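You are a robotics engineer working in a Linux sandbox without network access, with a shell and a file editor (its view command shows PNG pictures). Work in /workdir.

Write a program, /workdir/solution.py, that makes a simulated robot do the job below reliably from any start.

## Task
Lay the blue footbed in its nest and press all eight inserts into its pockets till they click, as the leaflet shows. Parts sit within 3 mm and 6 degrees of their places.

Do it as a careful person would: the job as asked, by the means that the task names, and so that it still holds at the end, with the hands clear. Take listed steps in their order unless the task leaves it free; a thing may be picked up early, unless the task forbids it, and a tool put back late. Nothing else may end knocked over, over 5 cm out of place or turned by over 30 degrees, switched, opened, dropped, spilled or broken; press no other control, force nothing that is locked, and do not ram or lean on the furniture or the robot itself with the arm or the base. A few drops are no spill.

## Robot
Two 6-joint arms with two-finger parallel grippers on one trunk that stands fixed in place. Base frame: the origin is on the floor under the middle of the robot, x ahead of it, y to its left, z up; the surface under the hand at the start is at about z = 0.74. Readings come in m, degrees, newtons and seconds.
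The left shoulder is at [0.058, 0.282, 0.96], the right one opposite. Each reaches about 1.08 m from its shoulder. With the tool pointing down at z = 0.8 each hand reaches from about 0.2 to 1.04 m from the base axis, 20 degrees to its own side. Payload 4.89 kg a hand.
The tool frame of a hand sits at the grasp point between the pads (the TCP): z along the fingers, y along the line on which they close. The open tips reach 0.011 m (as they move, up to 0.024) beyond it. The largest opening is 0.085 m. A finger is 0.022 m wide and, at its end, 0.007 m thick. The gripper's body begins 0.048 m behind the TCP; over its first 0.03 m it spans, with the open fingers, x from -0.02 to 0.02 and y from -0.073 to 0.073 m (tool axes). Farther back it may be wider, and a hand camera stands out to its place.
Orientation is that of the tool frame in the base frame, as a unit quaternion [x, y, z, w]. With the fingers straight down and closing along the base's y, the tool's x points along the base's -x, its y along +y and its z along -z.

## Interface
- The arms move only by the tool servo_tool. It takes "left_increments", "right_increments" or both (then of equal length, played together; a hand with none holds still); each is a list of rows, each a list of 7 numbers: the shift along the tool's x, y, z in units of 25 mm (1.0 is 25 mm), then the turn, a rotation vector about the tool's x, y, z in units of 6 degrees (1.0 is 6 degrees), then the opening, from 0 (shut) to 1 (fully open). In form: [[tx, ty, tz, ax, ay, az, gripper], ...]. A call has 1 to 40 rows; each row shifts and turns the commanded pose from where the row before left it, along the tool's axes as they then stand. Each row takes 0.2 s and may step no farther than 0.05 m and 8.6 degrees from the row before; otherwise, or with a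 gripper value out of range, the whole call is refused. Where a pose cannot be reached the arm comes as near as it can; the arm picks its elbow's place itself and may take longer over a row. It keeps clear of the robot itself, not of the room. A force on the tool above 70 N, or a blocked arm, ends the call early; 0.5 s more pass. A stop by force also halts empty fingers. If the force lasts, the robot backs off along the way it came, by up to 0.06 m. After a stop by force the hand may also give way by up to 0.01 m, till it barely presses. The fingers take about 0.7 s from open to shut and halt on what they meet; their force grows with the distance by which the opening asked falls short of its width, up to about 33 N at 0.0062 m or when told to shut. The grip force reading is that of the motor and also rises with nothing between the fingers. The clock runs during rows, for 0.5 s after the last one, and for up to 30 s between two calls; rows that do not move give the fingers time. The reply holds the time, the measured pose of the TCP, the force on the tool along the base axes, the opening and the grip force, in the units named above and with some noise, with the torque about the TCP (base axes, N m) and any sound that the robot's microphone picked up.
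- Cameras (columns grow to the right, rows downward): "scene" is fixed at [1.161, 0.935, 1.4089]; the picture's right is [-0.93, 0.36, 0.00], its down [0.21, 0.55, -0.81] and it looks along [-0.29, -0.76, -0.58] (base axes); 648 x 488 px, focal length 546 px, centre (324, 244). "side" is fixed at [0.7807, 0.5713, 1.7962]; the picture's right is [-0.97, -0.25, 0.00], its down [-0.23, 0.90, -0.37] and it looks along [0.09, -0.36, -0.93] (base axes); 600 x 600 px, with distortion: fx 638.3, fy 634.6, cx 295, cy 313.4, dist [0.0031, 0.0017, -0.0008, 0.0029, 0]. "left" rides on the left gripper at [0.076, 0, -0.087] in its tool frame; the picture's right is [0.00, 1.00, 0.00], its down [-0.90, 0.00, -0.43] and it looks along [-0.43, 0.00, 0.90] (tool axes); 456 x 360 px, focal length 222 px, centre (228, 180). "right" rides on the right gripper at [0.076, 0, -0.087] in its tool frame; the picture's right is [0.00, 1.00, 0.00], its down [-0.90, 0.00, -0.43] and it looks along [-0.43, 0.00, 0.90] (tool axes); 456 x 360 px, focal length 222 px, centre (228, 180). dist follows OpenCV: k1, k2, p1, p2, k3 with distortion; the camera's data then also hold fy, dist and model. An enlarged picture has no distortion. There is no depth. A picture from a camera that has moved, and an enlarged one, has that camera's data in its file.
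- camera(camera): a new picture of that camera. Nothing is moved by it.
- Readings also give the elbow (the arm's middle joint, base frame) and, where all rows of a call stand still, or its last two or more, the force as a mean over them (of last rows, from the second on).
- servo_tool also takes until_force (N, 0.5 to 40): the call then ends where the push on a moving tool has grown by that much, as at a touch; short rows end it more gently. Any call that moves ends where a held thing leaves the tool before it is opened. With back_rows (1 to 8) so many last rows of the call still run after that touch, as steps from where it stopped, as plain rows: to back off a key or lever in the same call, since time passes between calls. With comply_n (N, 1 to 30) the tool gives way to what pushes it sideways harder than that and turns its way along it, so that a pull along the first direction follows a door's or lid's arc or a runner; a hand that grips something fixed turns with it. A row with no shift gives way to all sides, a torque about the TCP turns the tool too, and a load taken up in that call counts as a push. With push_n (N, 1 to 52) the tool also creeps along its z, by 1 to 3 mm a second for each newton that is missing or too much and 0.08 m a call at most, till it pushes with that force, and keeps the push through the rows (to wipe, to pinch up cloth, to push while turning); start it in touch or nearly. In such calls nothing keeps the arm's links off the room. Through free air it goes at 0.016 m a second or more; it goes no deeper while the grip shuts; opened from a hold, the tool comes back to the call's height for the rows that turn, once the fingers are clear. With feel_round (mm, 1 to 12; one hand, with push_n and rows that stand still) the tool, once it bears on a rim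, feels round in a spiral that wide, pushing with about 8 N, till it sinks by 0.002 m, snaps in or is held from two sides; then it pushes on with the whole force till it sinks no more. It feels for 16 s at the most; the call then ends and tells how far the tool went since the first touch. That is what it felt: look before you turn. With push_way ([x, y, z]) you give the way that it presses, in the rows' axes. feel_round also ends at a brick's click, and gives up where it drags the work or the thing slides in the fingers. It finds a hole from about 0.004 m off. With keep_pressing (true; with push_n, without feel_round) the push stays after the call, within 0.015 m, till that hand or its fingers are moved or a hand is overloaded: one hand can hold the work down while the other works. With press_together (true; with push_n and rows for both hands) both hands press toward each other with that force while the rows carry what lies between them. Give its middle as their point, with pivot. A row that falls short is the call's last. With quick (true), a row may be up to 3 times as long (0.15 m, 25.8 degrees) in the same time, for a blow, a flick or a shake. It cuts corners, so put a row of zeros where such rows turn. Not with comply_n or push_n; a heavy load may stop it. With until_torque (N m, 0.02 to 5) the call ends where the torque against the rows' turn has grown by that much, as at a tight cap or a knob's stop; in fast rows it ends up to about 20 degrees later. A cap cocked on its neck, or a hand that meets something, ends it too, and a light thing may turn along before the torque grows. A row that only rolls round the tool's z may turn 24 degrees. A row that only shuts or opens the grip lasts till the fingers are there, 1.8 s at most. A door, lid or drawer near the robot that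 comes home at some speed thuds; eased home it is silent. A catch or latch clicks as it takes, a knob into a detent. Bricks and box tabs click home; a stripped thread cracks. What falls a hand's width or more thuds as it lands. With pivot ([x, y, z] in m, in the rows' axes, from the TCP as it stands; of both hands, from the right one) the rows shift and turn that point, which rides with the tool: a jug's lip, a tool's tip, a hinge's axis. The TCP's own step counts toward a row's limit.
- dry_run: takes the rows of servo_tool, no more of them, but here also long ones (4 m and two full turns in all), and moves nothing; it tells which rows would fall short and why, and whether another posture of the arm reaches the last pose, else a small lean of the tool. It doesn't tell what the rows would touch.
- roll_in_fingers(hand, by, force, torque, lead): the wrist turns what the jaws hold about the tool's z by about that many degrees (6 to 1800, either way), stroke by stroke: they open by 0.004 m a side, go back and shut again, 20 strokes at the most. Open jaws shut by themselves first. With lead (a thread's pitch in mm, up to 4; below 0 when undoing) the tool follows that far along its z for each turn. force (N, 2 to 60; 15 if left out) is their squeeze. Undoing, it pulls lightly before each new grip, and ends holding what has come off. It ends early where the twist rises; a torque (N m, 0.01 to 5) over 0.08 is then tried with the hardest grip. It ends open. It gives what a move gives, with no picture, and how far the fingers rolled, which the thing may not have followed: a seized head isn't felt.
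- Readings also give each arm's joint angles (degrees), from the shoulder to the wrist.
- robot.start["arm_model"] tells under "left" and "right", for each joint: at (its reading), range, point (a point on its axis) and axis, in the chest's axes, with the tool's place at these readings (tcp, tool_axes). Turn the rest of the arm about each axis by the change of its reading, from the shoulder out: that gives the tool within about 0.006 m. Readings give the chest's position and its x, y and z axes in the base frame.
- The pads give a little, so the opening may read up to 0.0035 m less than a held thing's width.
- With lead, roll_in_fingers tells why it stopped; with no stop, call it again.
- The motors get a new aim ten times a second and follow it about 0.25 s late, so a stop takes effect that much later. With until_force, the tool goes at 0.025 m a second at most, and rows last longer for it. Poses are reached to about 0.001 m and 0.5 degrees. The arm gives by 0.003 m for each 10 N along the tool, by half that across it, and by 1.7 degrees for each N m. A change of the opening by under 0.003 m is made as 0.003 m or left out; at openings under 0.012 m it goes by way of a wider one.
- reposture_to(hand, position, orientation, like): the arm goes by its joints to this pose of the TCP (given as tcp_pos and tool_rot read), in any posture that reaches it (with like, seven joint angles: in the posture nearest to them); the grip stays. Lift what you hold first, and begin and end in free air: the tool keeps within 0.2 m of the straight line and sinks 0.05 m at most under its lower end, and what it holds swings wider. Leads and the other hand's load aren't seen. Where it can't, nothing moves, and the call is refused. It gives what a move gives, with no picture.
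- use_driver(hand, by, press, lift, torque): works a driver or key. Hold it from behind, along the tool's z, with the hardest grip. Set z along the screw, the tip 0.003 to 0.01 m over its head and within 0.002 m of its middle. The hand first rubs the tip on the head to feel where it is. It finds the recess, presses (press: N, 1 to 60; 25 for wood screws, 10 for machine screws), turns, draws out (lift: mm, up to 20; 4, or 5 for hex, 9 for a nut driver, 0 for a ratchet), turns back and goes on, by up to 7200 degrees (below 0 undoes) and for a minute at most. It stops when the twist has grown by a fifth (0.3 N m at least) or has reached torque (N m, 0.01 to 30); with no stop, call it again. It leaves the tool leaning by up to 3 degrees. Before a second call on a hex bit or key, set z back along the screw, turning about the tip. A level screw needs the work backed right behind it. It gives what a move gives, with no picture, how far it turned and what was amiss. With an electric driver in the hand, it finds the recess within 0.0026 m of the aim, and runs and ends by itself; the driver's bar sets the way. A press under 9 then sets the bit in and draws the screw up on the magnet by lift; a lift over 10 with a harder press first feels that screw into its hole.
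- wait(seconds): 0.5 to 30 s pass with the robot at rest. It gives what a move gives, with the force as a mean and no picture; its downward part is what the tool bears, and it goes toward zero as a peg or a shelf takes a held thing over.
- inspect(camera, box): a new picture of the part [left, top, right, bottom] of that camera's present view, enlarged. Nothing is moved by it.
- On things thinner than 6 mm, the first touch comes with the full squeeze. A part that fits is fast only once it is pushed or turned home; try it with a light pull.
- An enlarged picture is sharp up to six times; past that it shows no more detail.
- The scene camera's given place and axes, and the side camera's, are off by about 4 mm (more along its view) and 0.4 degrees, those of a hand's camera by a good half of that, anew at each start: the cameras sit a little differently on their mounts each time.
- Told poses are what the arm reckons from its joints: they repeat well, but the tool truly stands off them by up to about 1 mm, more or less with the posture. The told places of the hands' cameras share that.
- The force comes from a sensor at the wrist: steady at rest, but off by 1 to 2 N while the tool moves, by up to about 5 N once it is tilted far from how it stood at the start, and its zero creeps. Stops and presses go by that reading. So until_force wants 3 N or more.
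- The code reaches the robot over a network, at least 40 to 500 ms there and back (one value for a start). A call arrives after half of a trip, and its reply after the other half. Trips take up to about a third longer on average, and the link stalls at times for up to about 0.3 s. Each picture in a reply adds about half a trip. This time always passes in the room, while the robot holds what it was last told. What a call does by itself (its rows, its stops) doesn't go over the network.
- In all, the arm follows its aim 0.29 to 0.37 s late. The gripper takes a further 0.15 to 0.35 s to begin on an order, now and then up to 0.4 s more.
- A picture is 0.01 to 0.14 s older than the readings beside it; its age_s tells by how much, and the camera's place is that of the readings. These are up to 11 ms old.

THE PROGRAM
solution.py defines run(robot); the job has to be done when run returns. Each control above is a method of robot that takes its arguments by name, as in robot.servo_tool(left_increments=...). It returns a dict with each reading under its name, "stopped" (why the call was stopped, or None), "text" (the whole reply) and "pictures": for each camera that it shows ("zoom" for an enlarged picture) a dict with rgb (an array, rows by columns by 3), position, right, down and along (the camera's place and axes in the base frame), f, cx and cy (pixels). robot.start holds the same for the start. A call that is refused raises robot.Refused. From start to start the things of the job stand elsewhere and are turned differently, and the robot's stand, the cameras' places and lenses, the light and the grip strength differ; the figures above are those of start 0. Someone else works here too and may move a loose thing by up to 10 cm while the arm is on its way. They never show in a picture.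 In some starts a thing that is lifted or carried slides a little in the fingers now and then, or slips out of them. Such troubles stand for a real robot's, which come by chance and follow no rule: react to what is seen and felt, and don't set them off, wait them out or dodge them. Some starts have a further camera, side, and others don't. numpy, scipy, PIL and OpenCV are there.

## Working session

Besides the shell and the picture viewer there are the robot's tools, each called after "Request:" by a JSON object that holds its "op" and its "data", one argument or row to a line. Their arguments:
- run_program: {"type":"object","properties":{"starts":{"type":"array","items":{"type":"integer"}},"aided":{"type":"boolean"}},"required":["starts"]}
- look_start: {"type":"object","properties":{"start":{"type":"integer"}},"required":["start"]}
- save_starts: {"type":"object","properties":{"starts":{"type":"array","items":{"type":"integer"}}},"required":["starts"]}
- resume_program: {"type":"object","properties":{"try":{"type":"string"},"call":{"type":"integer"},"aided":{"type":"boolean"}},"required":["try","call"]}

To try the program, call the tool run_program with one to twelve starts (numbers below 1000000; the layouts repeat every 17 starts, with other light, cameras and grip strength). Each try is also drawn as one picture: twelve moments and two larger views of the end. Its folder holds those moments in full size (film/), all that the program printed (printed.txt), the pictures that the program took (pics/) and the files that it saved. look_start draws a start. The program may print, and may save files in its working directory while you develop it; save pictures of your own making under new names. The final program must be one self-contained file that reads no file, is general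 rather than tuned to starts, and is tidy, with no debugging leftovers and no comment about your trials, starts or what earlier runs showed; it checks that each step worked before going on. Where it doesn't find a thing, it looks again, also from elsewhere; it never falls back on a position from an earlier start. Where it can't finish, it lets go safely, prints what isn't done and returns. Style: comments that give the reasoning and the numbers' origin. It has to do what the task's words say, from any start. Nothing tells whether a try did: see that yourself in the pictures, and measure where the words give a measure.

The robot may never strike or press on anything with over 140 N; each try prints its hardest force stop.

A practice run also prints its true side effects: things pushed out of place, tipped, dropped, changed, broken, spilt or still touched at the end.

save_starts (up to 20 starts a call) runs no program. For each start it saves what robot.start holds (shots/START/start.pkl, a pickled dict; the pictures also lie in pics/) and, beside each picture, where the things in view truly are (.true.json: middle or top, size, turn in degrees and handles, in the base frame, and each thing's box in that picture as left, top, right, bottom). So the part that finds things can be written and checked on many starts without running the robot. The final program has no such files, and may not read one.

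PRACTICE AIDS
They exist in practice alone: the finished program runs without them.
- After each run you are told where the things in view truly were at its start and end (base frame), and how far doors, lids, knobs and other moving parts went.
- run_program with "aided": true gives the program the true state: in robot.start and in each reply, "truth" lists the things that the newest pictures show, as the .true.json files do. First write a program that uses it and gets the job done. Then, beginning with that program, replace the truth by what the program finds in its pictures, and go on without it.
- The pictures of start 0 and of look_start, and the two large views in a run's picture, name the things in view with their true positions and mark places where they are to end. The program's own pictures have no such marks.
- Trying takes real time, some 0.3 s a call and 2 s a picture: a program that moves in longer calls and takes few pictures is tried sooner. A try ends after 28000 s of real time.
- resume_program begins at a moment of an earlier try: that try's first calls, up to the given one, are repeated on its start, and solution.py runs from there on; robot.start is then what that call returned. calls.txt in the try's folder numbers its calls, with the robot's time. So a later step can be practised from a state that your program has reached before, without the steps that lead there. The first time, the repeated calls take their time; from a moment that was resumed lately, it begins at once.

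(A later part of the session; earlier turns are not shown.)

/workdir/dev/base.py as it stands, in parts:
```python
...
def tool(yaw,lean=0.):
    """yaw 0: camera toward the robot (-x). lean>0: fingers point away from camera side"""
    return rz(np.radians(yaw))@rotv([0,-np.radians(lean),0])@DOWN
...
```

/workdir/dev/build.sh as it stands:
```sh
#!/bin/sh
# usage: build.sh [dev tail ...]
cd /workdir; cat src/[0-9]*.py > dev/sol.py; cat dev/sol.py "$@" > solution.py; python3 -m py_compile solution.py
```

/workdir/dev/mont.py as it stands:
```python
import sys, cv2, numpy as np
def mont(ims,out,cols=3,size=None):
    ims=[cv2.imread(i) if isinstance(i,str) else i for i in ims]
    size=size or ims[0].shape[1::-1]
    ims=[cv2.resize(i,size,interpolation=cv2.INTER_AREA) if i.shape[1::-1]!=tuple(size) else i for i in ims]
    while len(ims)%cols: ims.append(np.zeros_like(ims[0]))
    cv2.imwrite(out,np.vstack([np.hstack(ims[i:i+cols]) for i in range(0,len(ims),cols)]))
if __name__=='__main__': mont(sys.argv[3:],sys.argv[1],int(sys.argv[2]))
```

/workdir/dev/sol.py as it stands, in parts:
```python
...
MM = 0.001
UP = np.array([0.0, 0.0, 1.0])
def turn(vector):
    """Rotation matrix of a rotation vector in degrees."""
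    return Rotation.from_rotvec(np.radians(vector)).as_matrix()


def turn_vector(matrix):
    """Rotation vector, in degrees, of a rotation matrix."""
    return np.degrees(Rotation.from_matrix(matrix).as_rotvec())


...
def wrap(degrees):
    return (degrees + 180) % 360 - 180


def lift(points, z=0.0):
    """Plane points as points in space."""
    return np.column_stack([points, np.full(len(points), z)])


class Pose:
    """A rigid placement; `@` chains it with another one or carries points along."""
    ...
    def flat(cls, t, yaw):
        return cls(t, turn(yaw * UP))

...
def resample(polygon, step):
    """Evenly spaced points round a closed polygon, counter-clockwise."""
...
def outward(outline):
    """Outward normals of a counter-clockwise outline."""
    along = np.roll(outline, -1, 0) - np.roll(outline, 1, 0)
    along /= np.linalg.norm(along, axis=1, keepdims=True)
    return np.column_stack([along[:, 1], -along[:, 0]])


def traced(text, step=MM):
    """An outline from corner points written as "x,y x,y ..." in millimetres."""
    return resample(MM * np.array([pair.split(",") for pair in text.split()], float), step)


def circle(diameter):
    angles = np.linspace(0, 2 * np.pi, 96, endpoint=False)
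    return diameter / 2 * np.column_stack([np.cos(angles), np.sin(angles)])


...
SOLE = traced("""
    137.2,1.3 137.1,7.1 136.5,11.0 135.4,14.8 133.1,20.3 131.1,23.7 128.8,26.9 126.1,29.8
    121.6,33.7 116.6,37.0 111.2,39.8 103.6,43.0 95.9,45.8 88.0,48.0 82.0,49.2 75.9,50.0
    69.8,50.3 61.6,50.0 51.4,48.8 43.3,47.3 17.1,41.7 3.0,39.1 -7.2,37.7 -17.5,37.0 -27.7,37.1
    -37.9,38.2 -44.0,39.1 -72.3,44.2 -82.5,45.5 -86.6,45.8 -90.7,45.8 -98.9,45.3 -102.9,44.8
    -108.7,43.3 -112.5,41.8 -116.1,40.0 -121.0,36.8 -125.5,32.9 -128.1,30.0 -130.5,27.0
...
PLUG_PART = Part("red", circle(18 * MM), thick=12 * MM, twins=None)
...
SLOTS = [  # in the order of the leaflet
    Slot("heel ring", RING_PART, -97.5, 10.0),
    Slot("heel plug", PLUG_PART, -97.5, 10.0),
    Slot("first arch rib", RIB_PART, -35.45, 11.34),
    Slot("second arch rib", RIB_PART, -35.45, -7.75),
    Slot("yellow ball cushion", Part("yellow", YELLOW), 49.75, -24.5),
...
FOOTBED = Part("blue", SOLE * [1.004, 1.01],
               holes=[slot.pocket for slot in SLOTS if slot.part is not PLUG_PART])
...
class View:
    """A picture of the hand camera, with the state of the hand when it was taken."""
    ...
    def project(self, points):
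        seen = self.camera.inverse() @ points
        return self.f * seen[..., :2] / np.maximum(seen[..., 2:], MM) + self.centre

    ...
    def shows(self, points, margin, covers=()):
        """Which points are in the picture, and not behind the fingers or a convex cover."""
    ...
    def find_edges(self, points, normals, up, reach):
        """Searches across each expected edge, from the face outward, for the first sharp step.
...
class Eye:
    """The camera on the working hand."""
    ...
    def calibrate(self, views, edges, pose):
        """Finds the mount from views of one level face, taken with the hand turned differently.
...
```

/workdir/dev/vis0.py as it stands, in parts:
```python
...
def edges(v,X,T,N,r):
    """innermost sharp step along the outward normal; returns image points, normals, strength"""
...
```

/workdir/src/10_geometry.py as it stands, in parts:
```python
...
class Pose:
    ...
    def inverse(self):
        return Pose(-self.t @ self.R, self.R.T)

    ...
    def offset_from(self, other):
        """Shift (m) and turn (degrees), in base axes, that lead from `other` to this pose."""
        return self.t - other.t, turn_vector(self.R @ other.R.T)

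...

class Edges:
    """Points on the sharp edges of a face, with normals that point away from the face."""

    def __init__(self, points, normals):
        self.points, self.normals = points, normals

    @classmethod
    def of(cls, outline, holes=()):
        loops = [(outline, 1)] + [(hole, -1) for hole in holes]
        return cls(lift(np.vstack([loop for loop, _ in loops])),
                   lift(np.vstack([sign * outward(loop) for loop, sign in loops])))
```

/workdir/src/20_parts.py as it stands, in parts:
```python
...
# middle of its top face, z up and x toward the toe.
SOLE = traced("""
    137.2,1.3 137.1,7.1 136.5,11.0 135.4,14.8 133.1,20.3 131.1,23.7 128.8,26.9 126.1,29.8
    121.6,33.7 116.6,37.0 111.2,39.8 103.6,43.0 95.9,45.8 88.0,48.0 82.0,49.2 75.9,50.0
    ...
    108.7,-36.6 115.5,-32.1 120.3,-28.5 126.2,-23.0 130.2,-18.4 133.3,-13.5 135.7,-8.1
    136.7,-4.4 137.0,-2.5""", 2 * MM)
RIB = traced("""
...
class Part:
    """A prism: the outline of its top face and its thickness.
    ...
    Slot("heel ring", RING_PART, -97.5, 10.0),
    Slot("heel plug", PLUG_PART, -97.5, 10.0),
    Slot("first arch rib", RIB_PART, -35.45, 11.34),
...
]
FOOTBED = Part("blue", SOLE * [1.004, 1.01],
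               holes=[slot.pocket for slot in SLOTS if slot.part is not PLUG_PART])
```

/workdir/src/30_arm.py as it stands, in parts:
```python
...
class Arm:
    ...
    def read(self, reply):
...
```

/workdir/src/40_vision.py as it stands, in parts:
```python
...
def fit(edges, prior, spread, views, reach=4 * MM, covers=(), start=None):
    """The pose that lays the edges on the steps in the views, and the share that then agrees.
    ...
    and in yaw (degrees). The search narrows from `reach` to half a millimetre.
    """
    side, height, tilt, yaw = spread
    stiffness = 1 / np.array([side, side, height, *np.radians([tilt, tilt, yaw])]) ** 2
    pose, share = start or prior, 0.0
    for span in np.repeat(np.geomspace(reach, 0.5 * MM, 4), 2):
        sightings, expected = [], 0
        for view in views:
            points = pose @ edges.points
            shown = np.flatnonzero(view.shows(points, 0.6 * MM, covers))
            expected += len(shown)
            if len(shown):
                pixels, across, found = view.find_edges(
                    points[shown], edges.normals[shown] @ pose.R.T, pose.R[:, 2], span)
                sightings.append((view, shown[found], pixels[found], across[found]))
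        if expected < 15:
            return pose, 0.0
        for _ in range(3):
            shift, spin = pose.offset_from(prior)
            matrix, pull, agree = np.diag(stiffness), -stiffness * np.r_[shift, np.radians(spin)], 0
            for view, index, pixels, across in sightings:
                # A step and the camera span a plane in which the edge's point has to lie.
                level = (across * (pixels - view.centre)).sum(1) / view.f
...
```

View /tmp/a.png

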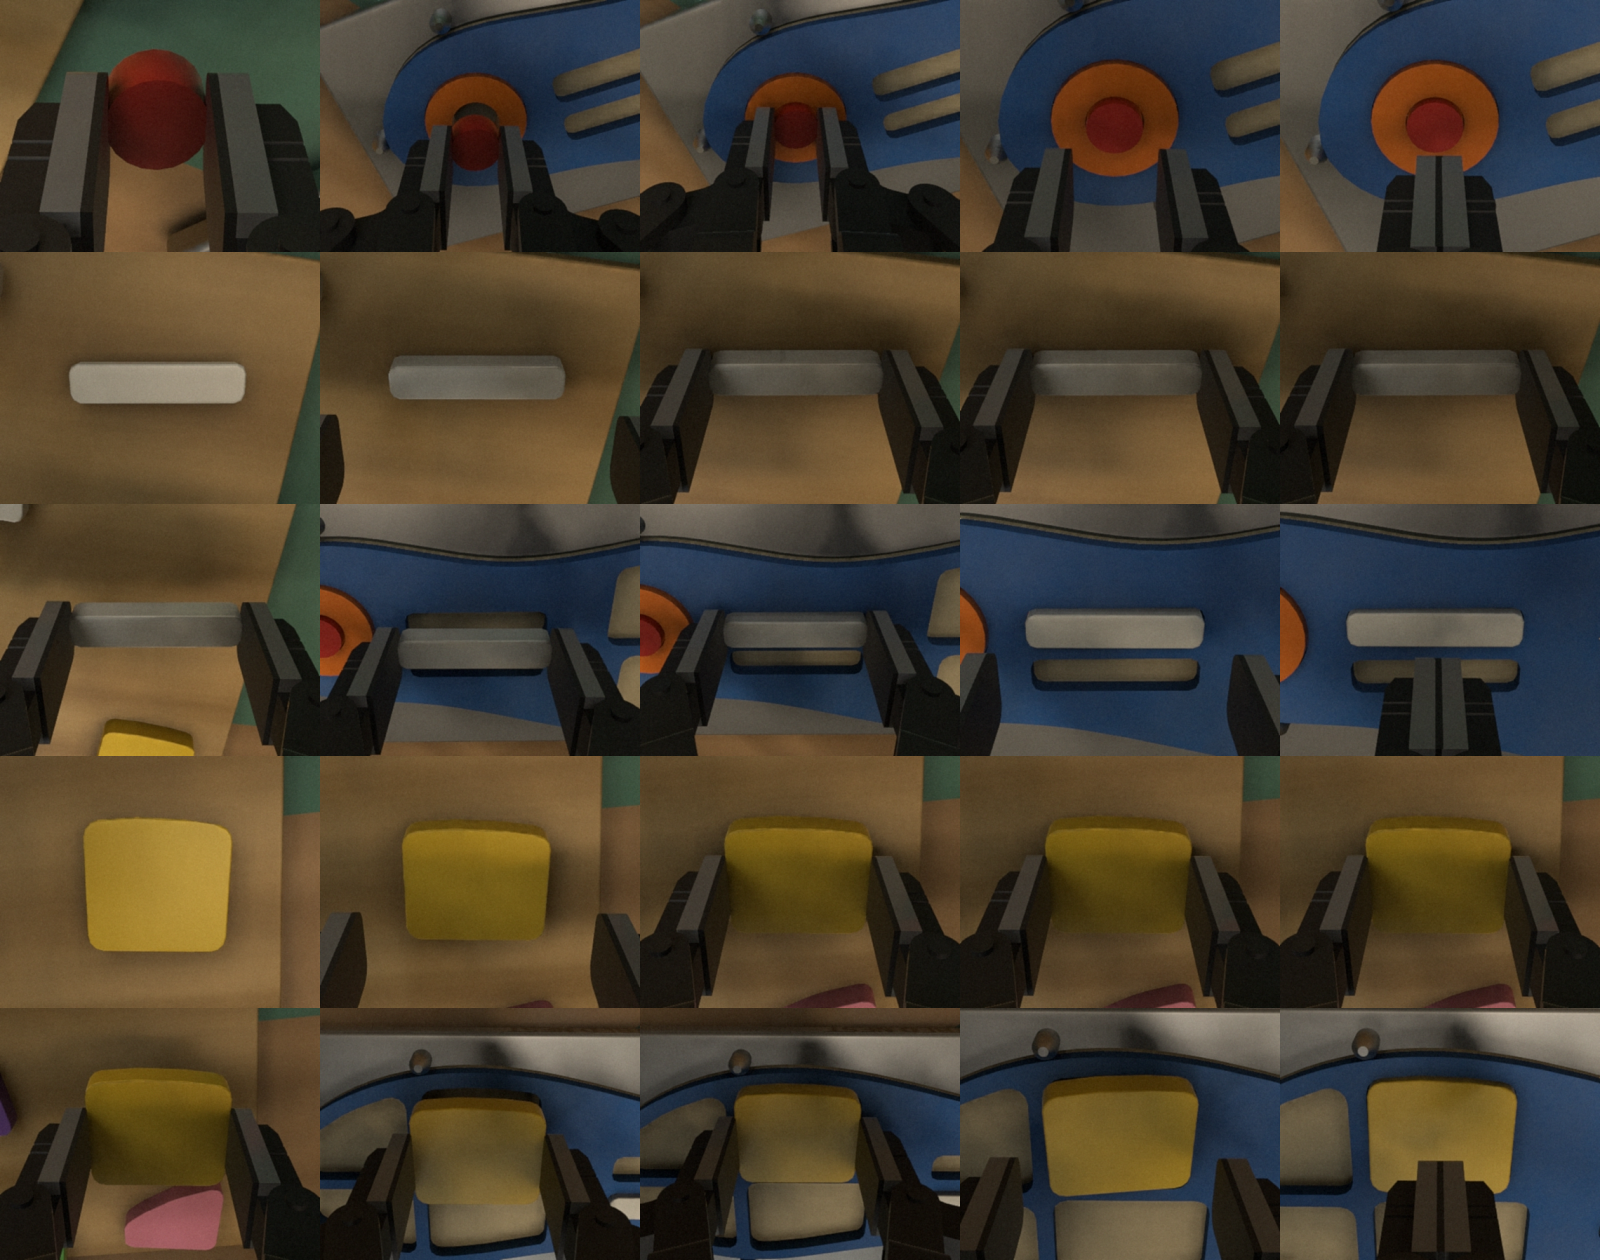

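```bash
cd /workdir; sed -n 78,84p runs/010_start0/printed.txt | cut -c1-150; cat > dev/logs.py <<'E'
import sys; sys.path.insert(0,'/workdir/dev')
from sol import *
import pickle
def load(path):
    out=[]
    for tag,d in pickle.load(open(path,'rb')):
        if 'rgb' not in d: out.append((tag,d)); continue
        v=View.__new__(View)
        for k,x in d.items(): setattr(v,k,Pose(*x) if isinstance(x,tuple) else x)
        v.tone=cv2.GaussianBlur(np.sqrt(v.rgb.astype(np.float32)+8),(0,0),0.8); out.append((tag,v))
    return out
def draw(v,pts,k=2,gain=1.5,shown=None):
    im=cv2.resize(np.clip(v.rgb[...,::-1]*gain,0,255).astype('uint8'),None,fx=k,fy=k,interpolation=cv2.INTER_CUBIC)
    u=(v.project(pts)+.5)*k-.5
    for i,p in enumerate(u):
        if np.abs(p).max()<5000: cv2.circle(im,tuple(np.int32(p*16)),12,(255,255,255) if shown is None or shown[i] else (0,0,255),-1,cv2.LINE_AA,4)
    return im
E
cat > dev/bedfit2.py <<'E'
from logs import *
from mont import mont
from scipy.ndimage import gaussian_filter1d
vs=[v for t,v in load('../runs/010_start0/log.pkl') if t=='inbed']
PK=[s for s in SLOTS if s.part is not PLUG_PART]
OUT=FOOTBED.outline.copy()
x=np.array([0.91313,.234,.761,100.25,0,0]+[a for s in PK for a in (*s.place.t[:2],0,.0006)]+[0]*(3*len(vs)),float)
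def pts(x):
    P=[OUT]; N=[outward(OUT)]; I=[np.full(len(OUT),-1)]
    for i,s in enumerate(PK):
        a=x[6+4*i:10+4*i]; R=turn(a[2]*UP)[:2,:2]; n=outward(s.part.outline)@R.T; P.append(s.part.outline@R.T+a[:2]+a[3]*n); N.append(-n); I.append(np.full(len(n),i))
    T=Pose(x[:3],turn([x[4],x[5],0])@turn(x[3]*UP))
    return T@lift(np.vstack(P)),lift(np.vstack(N))@T.R.T,np.concatenate(I),T
o=6+4*len(PK)
for it,r in enumerate((2.5,2.5,2.5,2,2,1.5,1,1,.7,.7,.7,.5,.5,.5)):
    X,N,I,T=pts(x); obs=[]
    for j,v in enumerate(vs):
        Y=X+x[o+3*j:o+3*j+3]; u,n,f=v.find_edges(Y,N,UP,r*MM); ok=f&v.shows(Y,2*MM); obs.append((v,ok,u[ok],n[ok]))
    def res(x):
        X=pts(x)[0]; return np.concatenate([((v.project(X[ok]+x[o+3*j:o+3*j+3])-u)*n).sum(1) for j,(v,ok,u,n) in enumerate(obs)]+[[x[8]*10,x[4]*10,x[5]*10],x[o:]/.0002])
    for _ in range(3):
        r0=res(x); J=np.array([(res(x+1e-6*e)-r0)/1e-6 for e in np.eye(len(x))]).T; w=1/(1+(r0/r)**2); w[-3-3*len(vs):]=1
        x=x-np.linalg.solve(J.T@(J*w[:,None])+1e-3*np.eye(len(x)),J.T@(w*r0))
    X,N,I,T=pts(x); D=[]
    for j,(v,ok,u,n) in enumerate(obs):
        Y=X[ok]+x[o+3*j:o+3*j+3]; d=np.full(len(ok),np.nan); d[ok]=((u-v.project(Y))*n).sum(1)/(((v.project(Y+1e-4*N[ok])-v.project(Y))*n).sum(1)/1e-4); D.append(d)
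    d=np.nan_to_num(np.nanmedian(D,0))
    if it>=3: OUT=OUT+gaussian_filter1d(d[I<0],1.5,mode='wrap')[:,None]*outward(OUT)
    print(it,np.median(abs(res(x))).round(3),[round(1e3*abs(d[I==i]).max(),2) for i in range(-1,7)])
print(x[:6],x[o:].reshape(-1,3).std(0)*1e3,np.ptp(OUT,axis=0),OUT.max(0)+OUT.min(0))
for i,s in enumerate(PK): a=x[6+4*i:10+4*i]; print(s.name,(a[:2]*1e3).round(2),a[2].round(2),(a[3]*1e3).round(2))
from scipy.spatial import cKDTree
S=resample(SOLE,.0002); k=cKDTree(S).query(OUT)[1]; dd=((OUT-S[k])*outward(OUT)).sum(1); print('vs sole',(dd[::8]*1e3).round(2))
pickle.dump((OUT,x),open('bed1.pkl','wb'))
mont([draw(v,X+x[o+3*j:o+3*j+3],1,1.5,v.shows(X,2*MM)) for j,v in enumerate(vs)],'/tmp/a.png',4)
E
cd dev; python3 bedfit2.py 2>/dev/null
```

```text
  push z 789.2 err [0.1 0.1 3.8] [0.1 0.1 0.3] F [-1.4  0.2  7.7] op 0.0 23.0 []
  push z 789.2 err [0.2 0.1 5.8] [0.1 0.1 0.3] F [-2.5  0.6 11. ] op 0.0 22.8 []
  push z 789.1 err [0.3 0.1 7.7] [0.1 0.1 0.4] F [-3.6  0.8 14.6] op 0.0 23.2 []
  push z 787.9 err [-0.1  0.3  8.5] [ 0.  -0.   0.3] F [-4.3  0.8 16.5] op 0.0 23.0 ['heard: snap']
  push z 787.9 err [ 0.   0.3 10.5] [0.  0.1 0.3] F [-5.4  1.5 19.9] op 0.0 23.0 []
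  push z 787.8 err [ 0.   0.3 12.4] [0.  0.1 0.3] F [-6.4  1.5 23.4] op 0.0 23.0 []
  push z 787.8 err [ 0.   0.3 14.4] [ 0.  -0.   0.3] F [-7.6  1.8 27. ] op 0.0 22.9 []
0 0.163 [np.float64(0.57), np.float64(0.12), np.float64(0.16), np.float64(0.13), np.float64(0.27), np.float64(0.22), np.float64(0.31), np.float64(0.69)]
1 0.15 [np.float64(0.61), np.float64(0.14), np.float64(0.17), np.float64(0.12), np.float64(0.27), np.float64(0.2), np.float64(0.3), np.float64(0.29)]
2 0.148 [np.float64(0.61), np.float64(0.14), np.float64(0.17), np.float64(0.13), np.float64(0.27), np.float64(0.21), np.float64(0.3), np.float64(0.3)]
3 0.13 [np.float64(0.61), np.float64(0.14), np.float64(0.17), np.float64(0.13), np.float64(0.27), np.float64(0.21), np.float64(0.3), np.float64(0.3)]
4 0.123 [np.float64(0.31), np.float64(0.15), np.float64(0.17), np.float64(0.14), np.float64(0.26), np.float64(0.21), np.float64(0.29), np.float64(0.29)]
5 0.121 [np.float64(0.25), np.float64(0.15), np.float64(0.16), np.float64(0.14), np.float64(0.26), np.float64(0.2), np.float64(0.3), np.float64(0.28)]
6 0.121 [np.float64(0.24), np.float64(0.14), np.float64(0.16), np.float64(0.14), np.float64(0.26), np.float64(0.2), np.float64(0.3), np.float64(0.28)]
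7 0.12 [np.float64(0.23), np.float64(0.15), np.float64(0.17), np.float64(0.14), np.float64(0.25), np.float64(0.2), np.float64(0.3), np.float64(0.28)]
8 0.119 [np.float64(0.22), np.float64(0.14), np.float64(0.17), np.float64(0.13), np.float64(0.25), np.float64(0.19), np.float64(0.29), np.float64(0.29)]
9 0.119 [np.float64(0.22), np.float64(0.14), np.float64(0.16), np.float64(0.13), np.float64(0.25), np.float64(0.2), np.float64(0.3), np.float64(0.29)]
10 0.118 [np.float64(0.2), np.float64(0.14), np.float64(0.16), np.float64(0.13), np.float64(0.25), np.float64(0.19), np.float64(0.3), np.float64(0.3)]
11 0.118 [np.float64(0.2), np.float64(0.13), np.float64(0.16), np.float64(0.13), np.float64(0.25), np.float64(0.19), np.float64(0.3), np.float64(0.31)]
12 0.118 [np.float64(0.19), np.float64(0.13), np.float64(0.16), np.float64(0.13), np.float64(0.25), np.float64(0.19), np.float64(0.3), np.float64(0.3)]
13 0.117 [np.float64(0.18), np.float64(0.13), np.float64(0.16), np.float64(0.13), np.float64(0.24), np.float64(0.19), np.float64(0.3), np.float64(0.3)]
[ 9.13162889e-01  2.34106315e-01  7.60883041e-01  9.99661262e+01
 -4.78248305e-02 -5.77996408e-02] [0.50056348 0.19557254 0.10161089] [0.27500176 0.1018819 ] [ 0.00097859 -0.00042387]
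heel ring [-97.59  10.05] 0.0 0.51
first arch rib [-35.6   11.47] 0.08 0.56
second arch rib [-35.58  -7.57] 0.12 0.55
yellow ball cushion [ 49.52 -24.41] 0.03 0.66
green ball cushion [45.44 22.94] 0.0 0.66
pink toe cushion [101.98 -20.7 ] 0.18 0.56
purple toe cushion [101.92  23.15] 0.13 0.73
vs sole [0.79 0.43 0.44 0.31 0.29 0.33 0.31 0.19 0.18 0.26 0.24 0.19 0.22 0.21
 0.27 0.36 0.52 0.47 0.55 0.53 0.88 0.44 0.32 0.22 0.4  0.11 0.08 0.09
 0.2  0.28 0.4  0.36 0.31 0.3  0.37 0.39 0.35 0.43 0.46 0.56]
```

View /tmp/a.png

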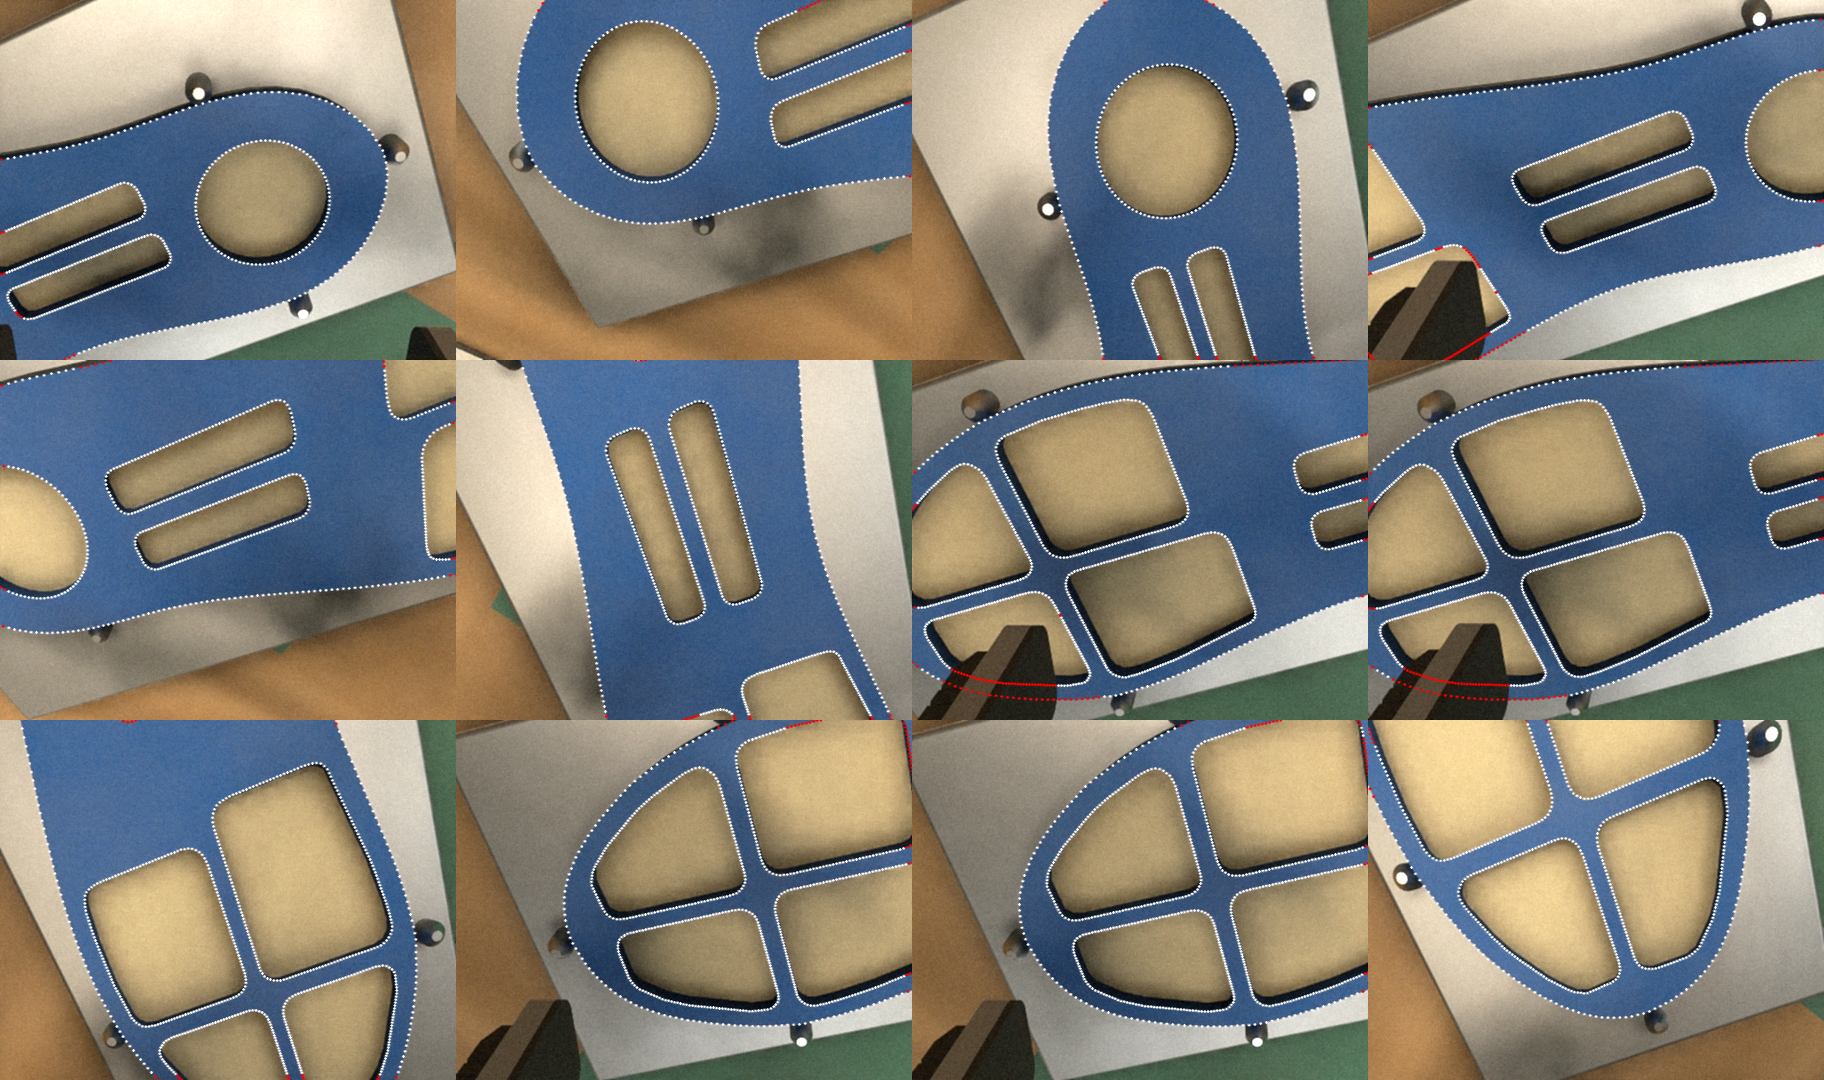

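```bash
cd /workdir/dev; cat > /tmp/g.py <<'E'
import sys; sys.path.insert(0,'/workdir/dev')
from logs import *
import textwrap,re
from scipy.ndimage import gaussian_filter1d
OUT,x=pickle.load(open('bed1.pkl','rb'))
c=(OUT.max(0)+OUT.min(0))/2; print(c)
P=OUT-c; P=2*gaussian_filter1d(P,1,axis=0,mode='wrap')-gaussian_filter1d(P,2**.5,axis=0,mode='wrap')
Q=cv2.approxPolyDP((P*1e3).astype(np.float32)[:,None],.13,True)[:,0]
txt='\n    '.join(textwrap.wrap(' '.join(f'{a:.1f},{b:.1f}' for a,b in Q),92))
p='../src/20_parts.py'; s=open(p).read()
a=s.index('SOLE = traced("""'); b=s.index('""", 2 * MM)')
s=s[:a]+'SOLE = traced("""\n    '+txt+s[b:]
names=[q.name for q in SLOTS if q.part is not PLUG_PART]
for i,n in enumerate(names):
    q=(x[6+4*i:8+4*i]-c)*1e3
    for m in ([n,'heel plug'] if i==0 else [n]):
        s=re.sub(r'(Slot\("%s", .*), [-\d.]+, [-\d.]+\),'%m,lambda k:k.group(1)+', %.1f, %.1f),'%tuple(q),s)
s=s.replace('''FOOTBED = Part("blue", SOLE * [1.004, 1.01],
               holes=[slot.pocket for slot in SLOTS if slot.part is not PLUG_PART])''','''FOOTBED = Part("blue", SOLE, holes=[slot.pocket for slot in SLOTS if slot.part is not PLUG_PART])
NEST_MARK = Part("dark", SOLE - 0.3 * MM * outward(SOLE))   # the dark sole printed on the nest''')
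open(p,'w').write(s); print(s[s.index('SLOTS = '):])
E
python3 /tmp/g.py; ./build.sh; cat > /tmp/h.py <<'E'
import sys; sys.path.insert(0,'/workdir/dev')
from logs import *
from mont import mont
L=load('../runs/010_start0/log.pkl')
mont([np.clip(v.rgb[...,::-1]*1.6,0,255).astype('uint8') for t,v in L[13:21]],'/tmp/a.png',4)
print([(t,v.opening) for t,v in L[13:21]])
vs=[v for t,v in load('../runs/009_start0/log.pkl') if t=='cal']
e=Eye.__new__(Eye); n,m=e.calibrate(vs,NEST_MARK.edges,Pose.flat([.911,.235,.7525],100)); print(n.t,n.yaw,m,e.mount.t*1e3,turn_vector(e.mount.R))
E
python3 /tmp/h.py
```

```text
[ 0.0004893  -0.00021194]
SLOTS = [  # in the order of the leaflet
    Slot("heel ring", RING_PART, -98.1, 10.3),
    Slot("heel plug", PLUG_PART, -98.1, 10.3),
    Slot("first arch rib", RIB_PART, -36.1, 11.7),
    Slot("second arch rib", RIB_PART, -36.1, -7.4),
    Slot("yellow ball cushion", Part("yellow", YELLOW), 49.0, -24.2),
    Slot("green ball cushion", Part("green", GREEN), 44.9, 23.2),
    Slot("pink toe cushion", Part("pink", PINK), 101.5, -20.5),
    Slot("purple toe cushion", Part("purple", PURPLE), 101.4, 23.4),
]
FOOTBED = Part("blue", SOLE, holes=[slot.pocket for slot in SLOTS if slot.part is not PLUG_PART])
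NEST_MARK = Part("dark", SOLE - 0.3 * MM * outward(SOLE))   # the dark sole printed on the nest

[('look', 0.0554), ('shut', 0.0394), ('shut', 0.0374), ('shut', 0.0343), ('held', 0.0378), ('hover', 0.0394), ('in', 0.0398), ('released', 0.046)]
[0.91208738 0.23518313 0.7525    ] 99.988043297953 7.335938655793345e-05 [-1.27837025  0.71432903 -3.00691966] [-0.06091163 -0.0538327  -0.02730622]
```

View /tmp/a.png

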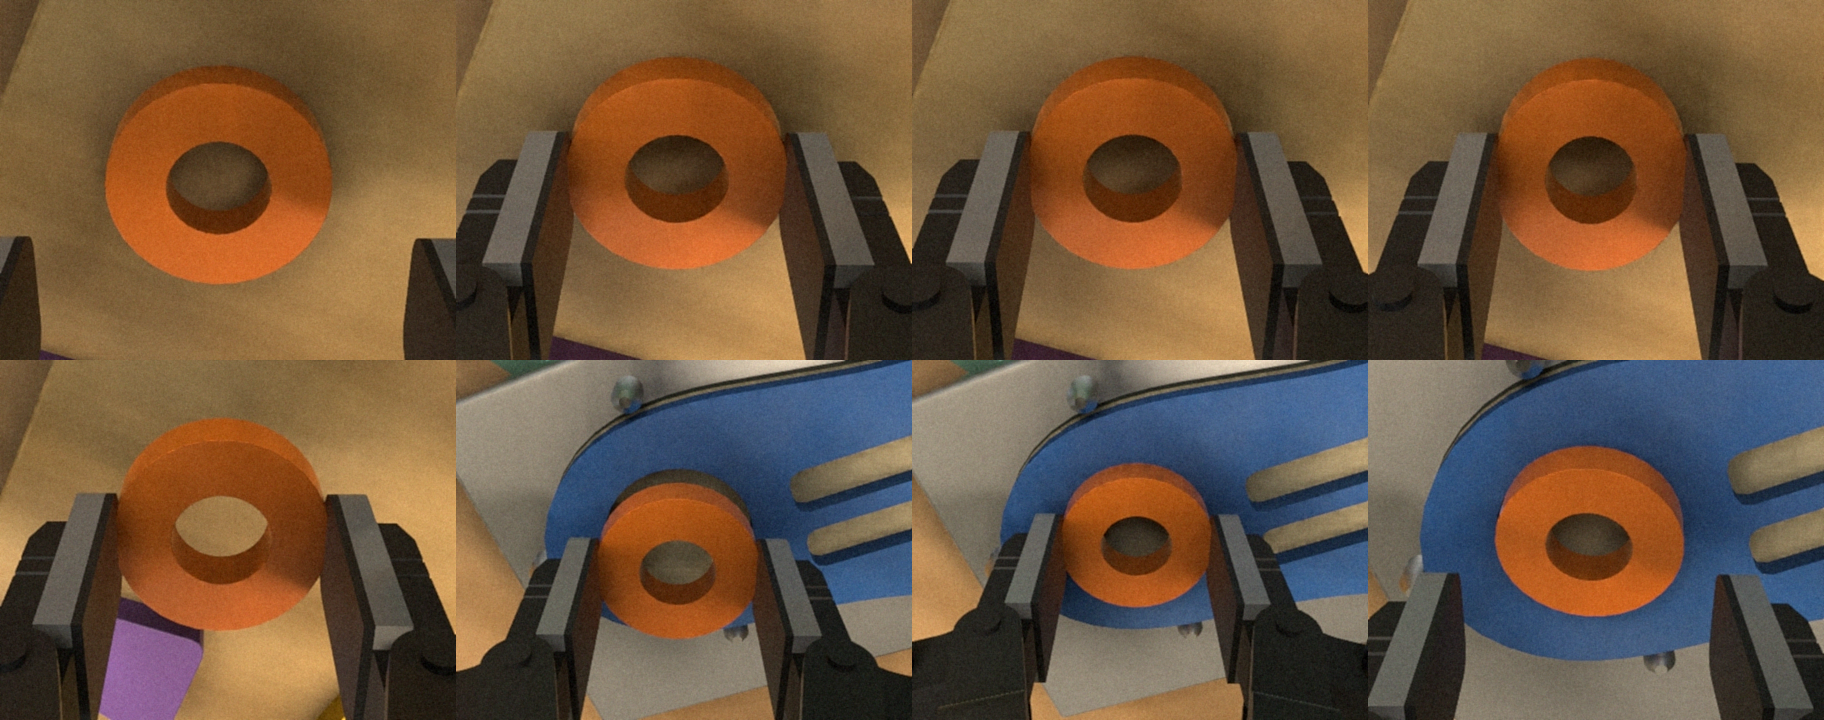

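```bash
cd /workdir; python3 - <<'E'
p='src/10_geometry.py'; s=open(p).read()
a=s.index('class Edges:')
s=s[:a]+'''class Edges:
    """Points on the edges of a top face (z = 0), with normals that point away from the face.

    Points below it mark the foot of the side wall.
    """

    def __init__(self, points, normals):
        self.points, self.normals = points, normals

    @classmethod
    def of(cls, outline, holes=(), foot=None):
        loops = [(outline, 1, 0.0)] + [(hole, -1, 0.0) for hole in holes]
        if foot:
            loops.append((outline, 1, -foot))
        return cls(np.vstack([lift(loop, z) for loop, _, z in loops]),
                   np.vstack([lift(sign * outward(loop)) for loop, sign, _ in loops]))

    def squashed(self, middle, axis, scale):
        """The edges of a soft part that is pressed together along the axis."""
        shrink = (1 - scale) * np.outer((self.points - middle) @ axis, axis)
        return Edges(self.points - shrink, self.normals)
'''
open(p,'w').write(s)
p='src/40_vision.py'; s=open(p).read()
s=s.replace('''            points = pose @ edges.points
            shown = np.flatnonzero(view.shows(points, 0.6 * MM, covers))
''','''            points = pose @ edges.points
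            # The foot of a wall counts where the wall looks wider than the search is long.
            rays = pose.inverse() @ view.camera.t - edges.points
            wall = -edges.points[:, 2] * (rays * edges.normals).sum(1) / abs(rays[:, 2])
            usable = (edges.points[:, 2] == 0) | (wall > span + MM)
            shown = np.flatnonzero(usable & view.shows(points, 0.6 * MM, covers))
''')
open(p,'w').write(s)
E
dev/build.sh; cat > /tmp/h.py <<'E'
import sys; sys.path.insert(0,'/workdir/dev')
from logs import *
from mont import mont
import time
np.set_printoptions(suppress=True,precision=2)
L=load('/workdir/runs/010_start0/log.pkl')[12:]
jobs=[(0,[0.7,0.003,0.757],0,None,0.0408),(1,[0.815,0.09,0.752],0,None,0.018),(2,[0.731,0.082,0.757],52,90,0.0558),(4,[0.812,0.013,0.757],-141,90,0.0458)]
for j,(i,c,yaw,rel,w) in enumerate(jobs):
    V=L[10*j:10*j+10]; part=SLOTS[i].part; print(SLOTS[i].name)
    for foot in (None,part.thick):
        E=Edges.of(part.outline,part.holes,foot)
        pose,sh=fit(E,Pose.flat(c,yaw),(0.01,0.003,5,10 if part.twins else .01),[V[0][1],V[1][1]]); print(' look',foot,pose.t*1e3,round(pose.tilt,2),round(sh,2))
    held=V[2][1].tool.inverse()@Pose.flat(pose.t,pose.yaw)
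    for tag,v in (V[2],V[4],V[5],V[6]):
      for foot in (None,part.thick):
        E=Edges.of(part.outline,part.holes,foot); pr=v.tool@held; best=[]; t=time.time()
        for sc in (1,.985,.97,.95,.92,.85):
            p,sh=fit(E.squashed(held.inverse().t,held.R[1],sc),pr,(0.002,0.0003,2,3 if part.twins else .01),[v],3*MM); best.append((sh,sc,p))
        sh,sc,p=max(best,key=lambda b:b[0]); s,r=p.offset_from(pr); print('  ',tag,foot,round(v.opening/w,3),sc,round(sh,2),s@v.tool.R*1e3,r@v.tool.R,round(time.time()-t,2))
E
python3 /tmp/h.py
```

```text
heel ring
 look None [701.26   2.04 757.22] 0.51 0.78
 look 0.009000000000000001 [701.26   2.02 757.26] 0.64 0.78
   shut None 0.966 1 0.86 [-0.67 -0.24  0.2 ] [-0.75 -4.12  0.01] 0.02
   shut 0.009000000000000001 0.966 1 0.81 [-0.22 -0.26  0.02] [-0.76 -1.06  0.  ] 0.02
   shut None 0.841 1 0.51 [0.72 0.59 0.04] [-3.26 -0.13 -0.01] 0.02
   shut 0.009000000000000001 0.841 1 0.51 [0.55 0.56 0.08] [-4.31 -0.91 -0.01] 0.02
   held None 0.926 1 0.65 [ 0.02 -0.04  0.14] [-2.32 -0.36 -0.01] 0.02
   held 0.009000000000000001 0.926 1 0.65 [ 0.07 -0.07  0.13] [-2.14 -0.08 -0.01] 0.02
   hover None 0.966 1 0.82 [-0.29 -0.58  0.05] [ 0.76 -1.48  0.  ] 0.01
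   hover 0.009000000000000001 0.966 1 0.84 [-0.01 -0.58 -0.03] [ 0.5   0.67 -0.01] 0.02
heel plug
 look None [816.3   89.25 752.5 ] 0.75 0.75
 look 0.012 [816.33  89.36 752.29] 6.23 0.7
   shut None 0.956 0.985 0.87 [0.12 0.55 0.  ] [ 0.17 -0.1  -0.  ] 0.06
   shut 0.012 0.956 1 0.88 [-0.26  0.44  0.02] [ 2.25 -4.   -0.  ] 0.08
   shut None 0.956 0.985 0.93 [-0.03  0.63  0.03] [-0.59 -0.85  0.  ] 0.07
   shut 0.012 0.956 0.985 0.87 [-0.28  0.43  0.03] [ 2.28 -3.98 -0.  ] 0.08
   held None 0.956 0.985 0.98 [0.26 0.59 0.02] [-0.28 -0.3   0.  ] 0.07
   held 0.012 0.956 0.985 0.92 [-0.06  0.42  0.01] [ 2.21 -4.14  0.  ] 0.09
   hover None 0.972 1 0.83 [-0.27  0.32  0.  ] [ 0.55 -0.19 -0.  ] 0.05
   hover 0.012 0.972 1 0.91 [-0.48  0.17 -0.01] [ 2.43 -2.61 -0.01] 0.07
first arch rib
 look None [732.62  81.19 756.14] 2.62 0.91
 look 0.009000000000000001 [732.62  81.18 756.14] 3.93 0.92
   shut None 0.986 1 0.77 [-0.06  0.47  0.  ] [ 0.79 -0.49  0.43] 0.01
   shut 0.009000000000000001 0.986 0.985 0.98 [-0.62 -0.02 -0.04] [ 0.03  0.15 -0.27] 0.06
   shut None 0.964 1 0.92 [0.26 1.55 0.01] [-0.24  0.14 -0.48] 0.01
   shut 0.009000000000000001 0.964 0.97 0.98 [-0.45 -0.01 -0.04] [ 0.03  0.18 -0.25] 0.06
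   held None 0.986 1 0.83 [-0.48  0.65  0.01] [-0.62  0.43 -1.07] 0.01
   held 0.009000000000000001 0.986 0.985 0.98 [-0.47  0.1  -0.04] [ 0.02  0.16 -0.22] 0.07
   hover None 0.986 1 0.89 [-1.31 -1.21 -0.01] [ 0.16  0.01 -0.63] 0.01
   hover 0.009000000000000001 0.986 0.985 0.98 [-1.07 -0.36 -0.07] [ 0.02  0.24 -0.07] 0.06
yellow ball cushion
 look None [812.68  11.96 756.61] 0.68 0.87
 look 0.009000000000000001 [812.69  11.94 756.69] 0.53 0.86
   shut None 0.987 1 0.94 [-0.32  0.52  0.14] [-0.07 -1.5   0.39] 0.01
   shut 0.009000000000000001 0.987 0.985 0.94 [-0.42  0.78 -0.05] [-0.11  0.94  0.15] 0.06
   shut None 0.972 1 0.86 [ 0.1   1.05 -0.  ] [-0.35 -0.03  0.61] 0.01
   shut 0.009000000000000001 0.972 0.97 0.92 [-0.29  0.66 -0.02] [-0.07  0.45  0.16] 0.06
   held None 0.98 1 0.61 [-0.85  0.62  0.22] [ 0.6  -3.1  -1.23] 0.01
   held 0.009000000000000001 0.98 0.985 0.99 [-0.18  0.38  0.01] [-0.03 -0.16  0.15] 0.06
   hover None 0.996 1 0.91 [ 1.21 -0.52 -0.07] [-0.05  1.77  0.27] 0.01
   hover 0.009000000000000001 0.996 0.985 0.94 [ 0.85 -0.38 -0.05] [-0.06  1.37 -0.06] 0.06
```

```bash
cd /workdir; python3 - <<'E'
p='src/10_geometry.py'; s=open(p).read()
s=s.replace("shrink = (1 - scale) * np.outer((self.points - middle) @ axis, axis)","shrink = (1 - scale) * np.outer((self.points - middle) @ axis, axis * [1, 1, 0])")
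open(p,'w').write(s)
E
dev/build.sh; cat > /tmp/i.py <<'E'
import sys; sys.path.insert(0,'/workdir/dev')
from logs import *
np.set_printoptions(suppress=True,precision=2)
L=load('/workdir/runs/010_start0/log.pkl')[12:]
r0=None
for t,v in L:
    c=v.tool.inverse()@v.told; r0=r0 or c
    print(t,c.t*1e3,c.offset_from(r0)[1],(v.told@r0.inverse()).offset_from(v.tool)[0]*1e3)
E
python3 /tmp/i.py; python3 /tmp/h.py | head -11; cat runs/010_start0/pics/189_zoom.json
```

```text
look [ 75.09   0.69 -87.3 ] [0. 0. 0.] [ 0. -0. -0.]
look [ 74.89   0.42 -87.18] [-0.17 -0.05  0.01] [ 0.24 -0.12 -0.06]
shut [ 74.96   0.61 -87.58] [-0.15 -0.03 -0.01] [0.21 0.1  0.32]
shut [ 74.96   0.61 -87.48] [-0.16 -0.02 -0.01] [0.2  0.11 0.2 ]
shut [ 75.26   0.36 -87.35] [-0.06 -0.03 -0.01] [-0.2  -0.16  0.09]
held [ 75.19   0.45 -87.53] [-0.1  -0.05 -0.01] [-0.05 -0.06  0.3 ]
hover [ 74.91   0.53 -87.64] [ 0.02 -0.01 -0.05] [ 0.16 -0.17  0.36]
in [ 74.96   0.59 -87.73] [-0.08  0.    0.05] [ 0.11 -0.07  0.43]
released [ 74.75   0.52 -87.63] [-0.08  0.01  0.05] [ 0.3  -0.17  0.32]
pressed [ 74.76   0.6  -87.35] [-0.11  0.06  0.05] [ 0.23 -0.05 -0.02]
look [ 74.95   0.71 -87.57] [ 0.01 -0.02 -0.03] [ 0.16 -0.02  0.3 ]
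look [ 75.2    0.46 -87.3 ] [-0.11 -0.05 -0.04] [-0.04 -0.01  0.08]
shut [ 75.42   0.7  -87.7 ] [-0.07 -0.06  0.04] [-0.2   0.14  0.49]
shut [ 75.51   0.67 -87.7 ] [-0.06 -0.07  0.04] [-0.3   0.13  0.49]
shut [ 75.42   0.7  -87.7 ] [-0.06 -0.07  0.04] [-0.2   0.13  0.49]
held [ 75.42   0.7  -87.3 ] [-0.05 -0.07  0.04] [-0.2   0.12  0.09]
hover [ 75.14   0.22 -87.33] [-0.13 -0.11 -0.02] [ 0.06 -0.26  0.17]
in [ 74.85   0.37 -87.65] [-0.05  0.01 -0.04] [ 0.17 -0.25  0.33]
released [ 75.11   0.04 -87.36] [-0.16  0.04 -0.03] [-0.16 -0.36  0.01]
pressed [ 75.22   0.24 -87.21] [-0.16 -0.07 -0.02] [-0.06 -0.17  0.01]
look [ 75.01   0.83 -87.36] [-0.13 -0.04  0.02] [0.29 0.16 0.11]
look [ 75.09   0.7  -87.7 ] [-0.07  0.06 -0.01] [0.02 0.16 0.33]
shut [ 75.23   0.79 -87.36] [-0.11 -0.02 -0.02] [0.08 0.3  0.09]
shut [ 75.23   0.79 -87.36] [-0.13 -0.02 -0.02] [0.1  0.33 0.08]
shut [ 75.23   0.79 -87.36] [-0.14 -0.02 -0.02] [0.12 0.34 0.09]
held [ 75.29   0.87 -87.36] [-0.14  0.01 -0.  ] [0.07 0.44 0.05]
hover [ 74.98   0.16 -87.58] [-0.12 -0.06 -0.06] [ 0.24 -0.24  0.36]
in [ 74.75  -0.13 -87.58] [-0.15 -0.06  0.03] [ 0.53 -0.56  0.36]
released [ 74.93   0.   -87.18] [-0.14 -0.08  0.02] [ 0.36 -0.45 -0.02]
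pressed [ 74.99   0.2  -87.38] [-0.18 -0.06  0.01] [ 0.23 -0.2   0.16]
look [ 75.35   0.29 -87.47] [-0.13  0.05 -0.06] [-0.32  0.18  0.11]
look [ 75.53   0.64 -87.43] [-0.07  0.02 -0.03] [-0.23  0.42  0.1 ]
shut [ 75.46   0.64 -87.64] [-0.15 -0.02 -0.03] [-0.06  0.4   0.36]
shut [ 75.46   0.64 -87.64] [-0.13 -0.   -0.03] [-0.09  0.4   0.34]
shut [ 75.46   0.64 -87.64] [-0.12  0.01 -0.03] [-0.11  0.41  0.33]
held [ 75.43   0.36 -87.54] [-0.14  0.01 -0.04] [-0.28  0.23  0.23]
hover [ 76.55  -0.13 -87.37] [ 0.08 -0.1  -0.09] [1.14 1.05 0.21]
in [ 76.35  -0.16 -87.57] [ 0.11 -0.11 -0.1 ] [0.91 1.08 0.43]
released [ 76.58  -0.33 -87.37] [ 0.1  -0.13 -0.1 ] [1.09 1.26 0.25]
pressed [ 76.49  -0.22 -87.63] [ 0.07 -0.03 -0.09] [1.17 1.15 0.37]
heel ring
 look None [701.26   2.04 757.22] 0.51 0.78
 look 0.009000000000000001 [701.26   2.02 757.26] 0.64 0.78
   shut None 0.966 0.985 0.92 [-0.37 -0.23 -0.01] [-0.66 -2.93  0.01] 0.07
   shut 0.009000000000000001 0.966 0.97 0.91 [ 0.18 -0.24 -0.42] [-0.61 -0.58  0.  ] 0.08
   shut None 0.841 0.85 0.88 [ 0.89 -0.58 -0.26] [-0.06 -1.19  0.  ] 0.06
   shut 0.009000000000000001 0.841 0.85 0.87 [ 0.93 -0.56 -0.31] [-0.64 -0.97 -0.  ] 0.07
   held None 0.926 0.95 0.86 [ 0.31 -0.44  0.04] [0.7  0.43 0.  ] 0.07
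   held 0.009000000000000001 0.926 0.95 0.88 [ 0.22 -0.43  0.06] [ 0.56 -0.15  0.  ] 0.09
   hover None 0.966 0.985 0.83 [-0.04 -0.53 -0.1 ] [ 0.54 -0.46  0.  ] 0.08
   hover 0.009000000000000001 0.966 0.985 0.87 [ 0.16 -0.54 -0.15] [ 0.68  1.25 -0.01] 0.09
{"position": [0.7461, 0.1162, 0.8944], "right": [0.3477, 0.9377, 0.0006], "down": [0.8462, -0.314, 0.4305], "along": [0.4038, -0.1491, -0.9026], "f": 1134.5, "cx": 215.5, "cy": 4.1, "age_s": 0.029}
```

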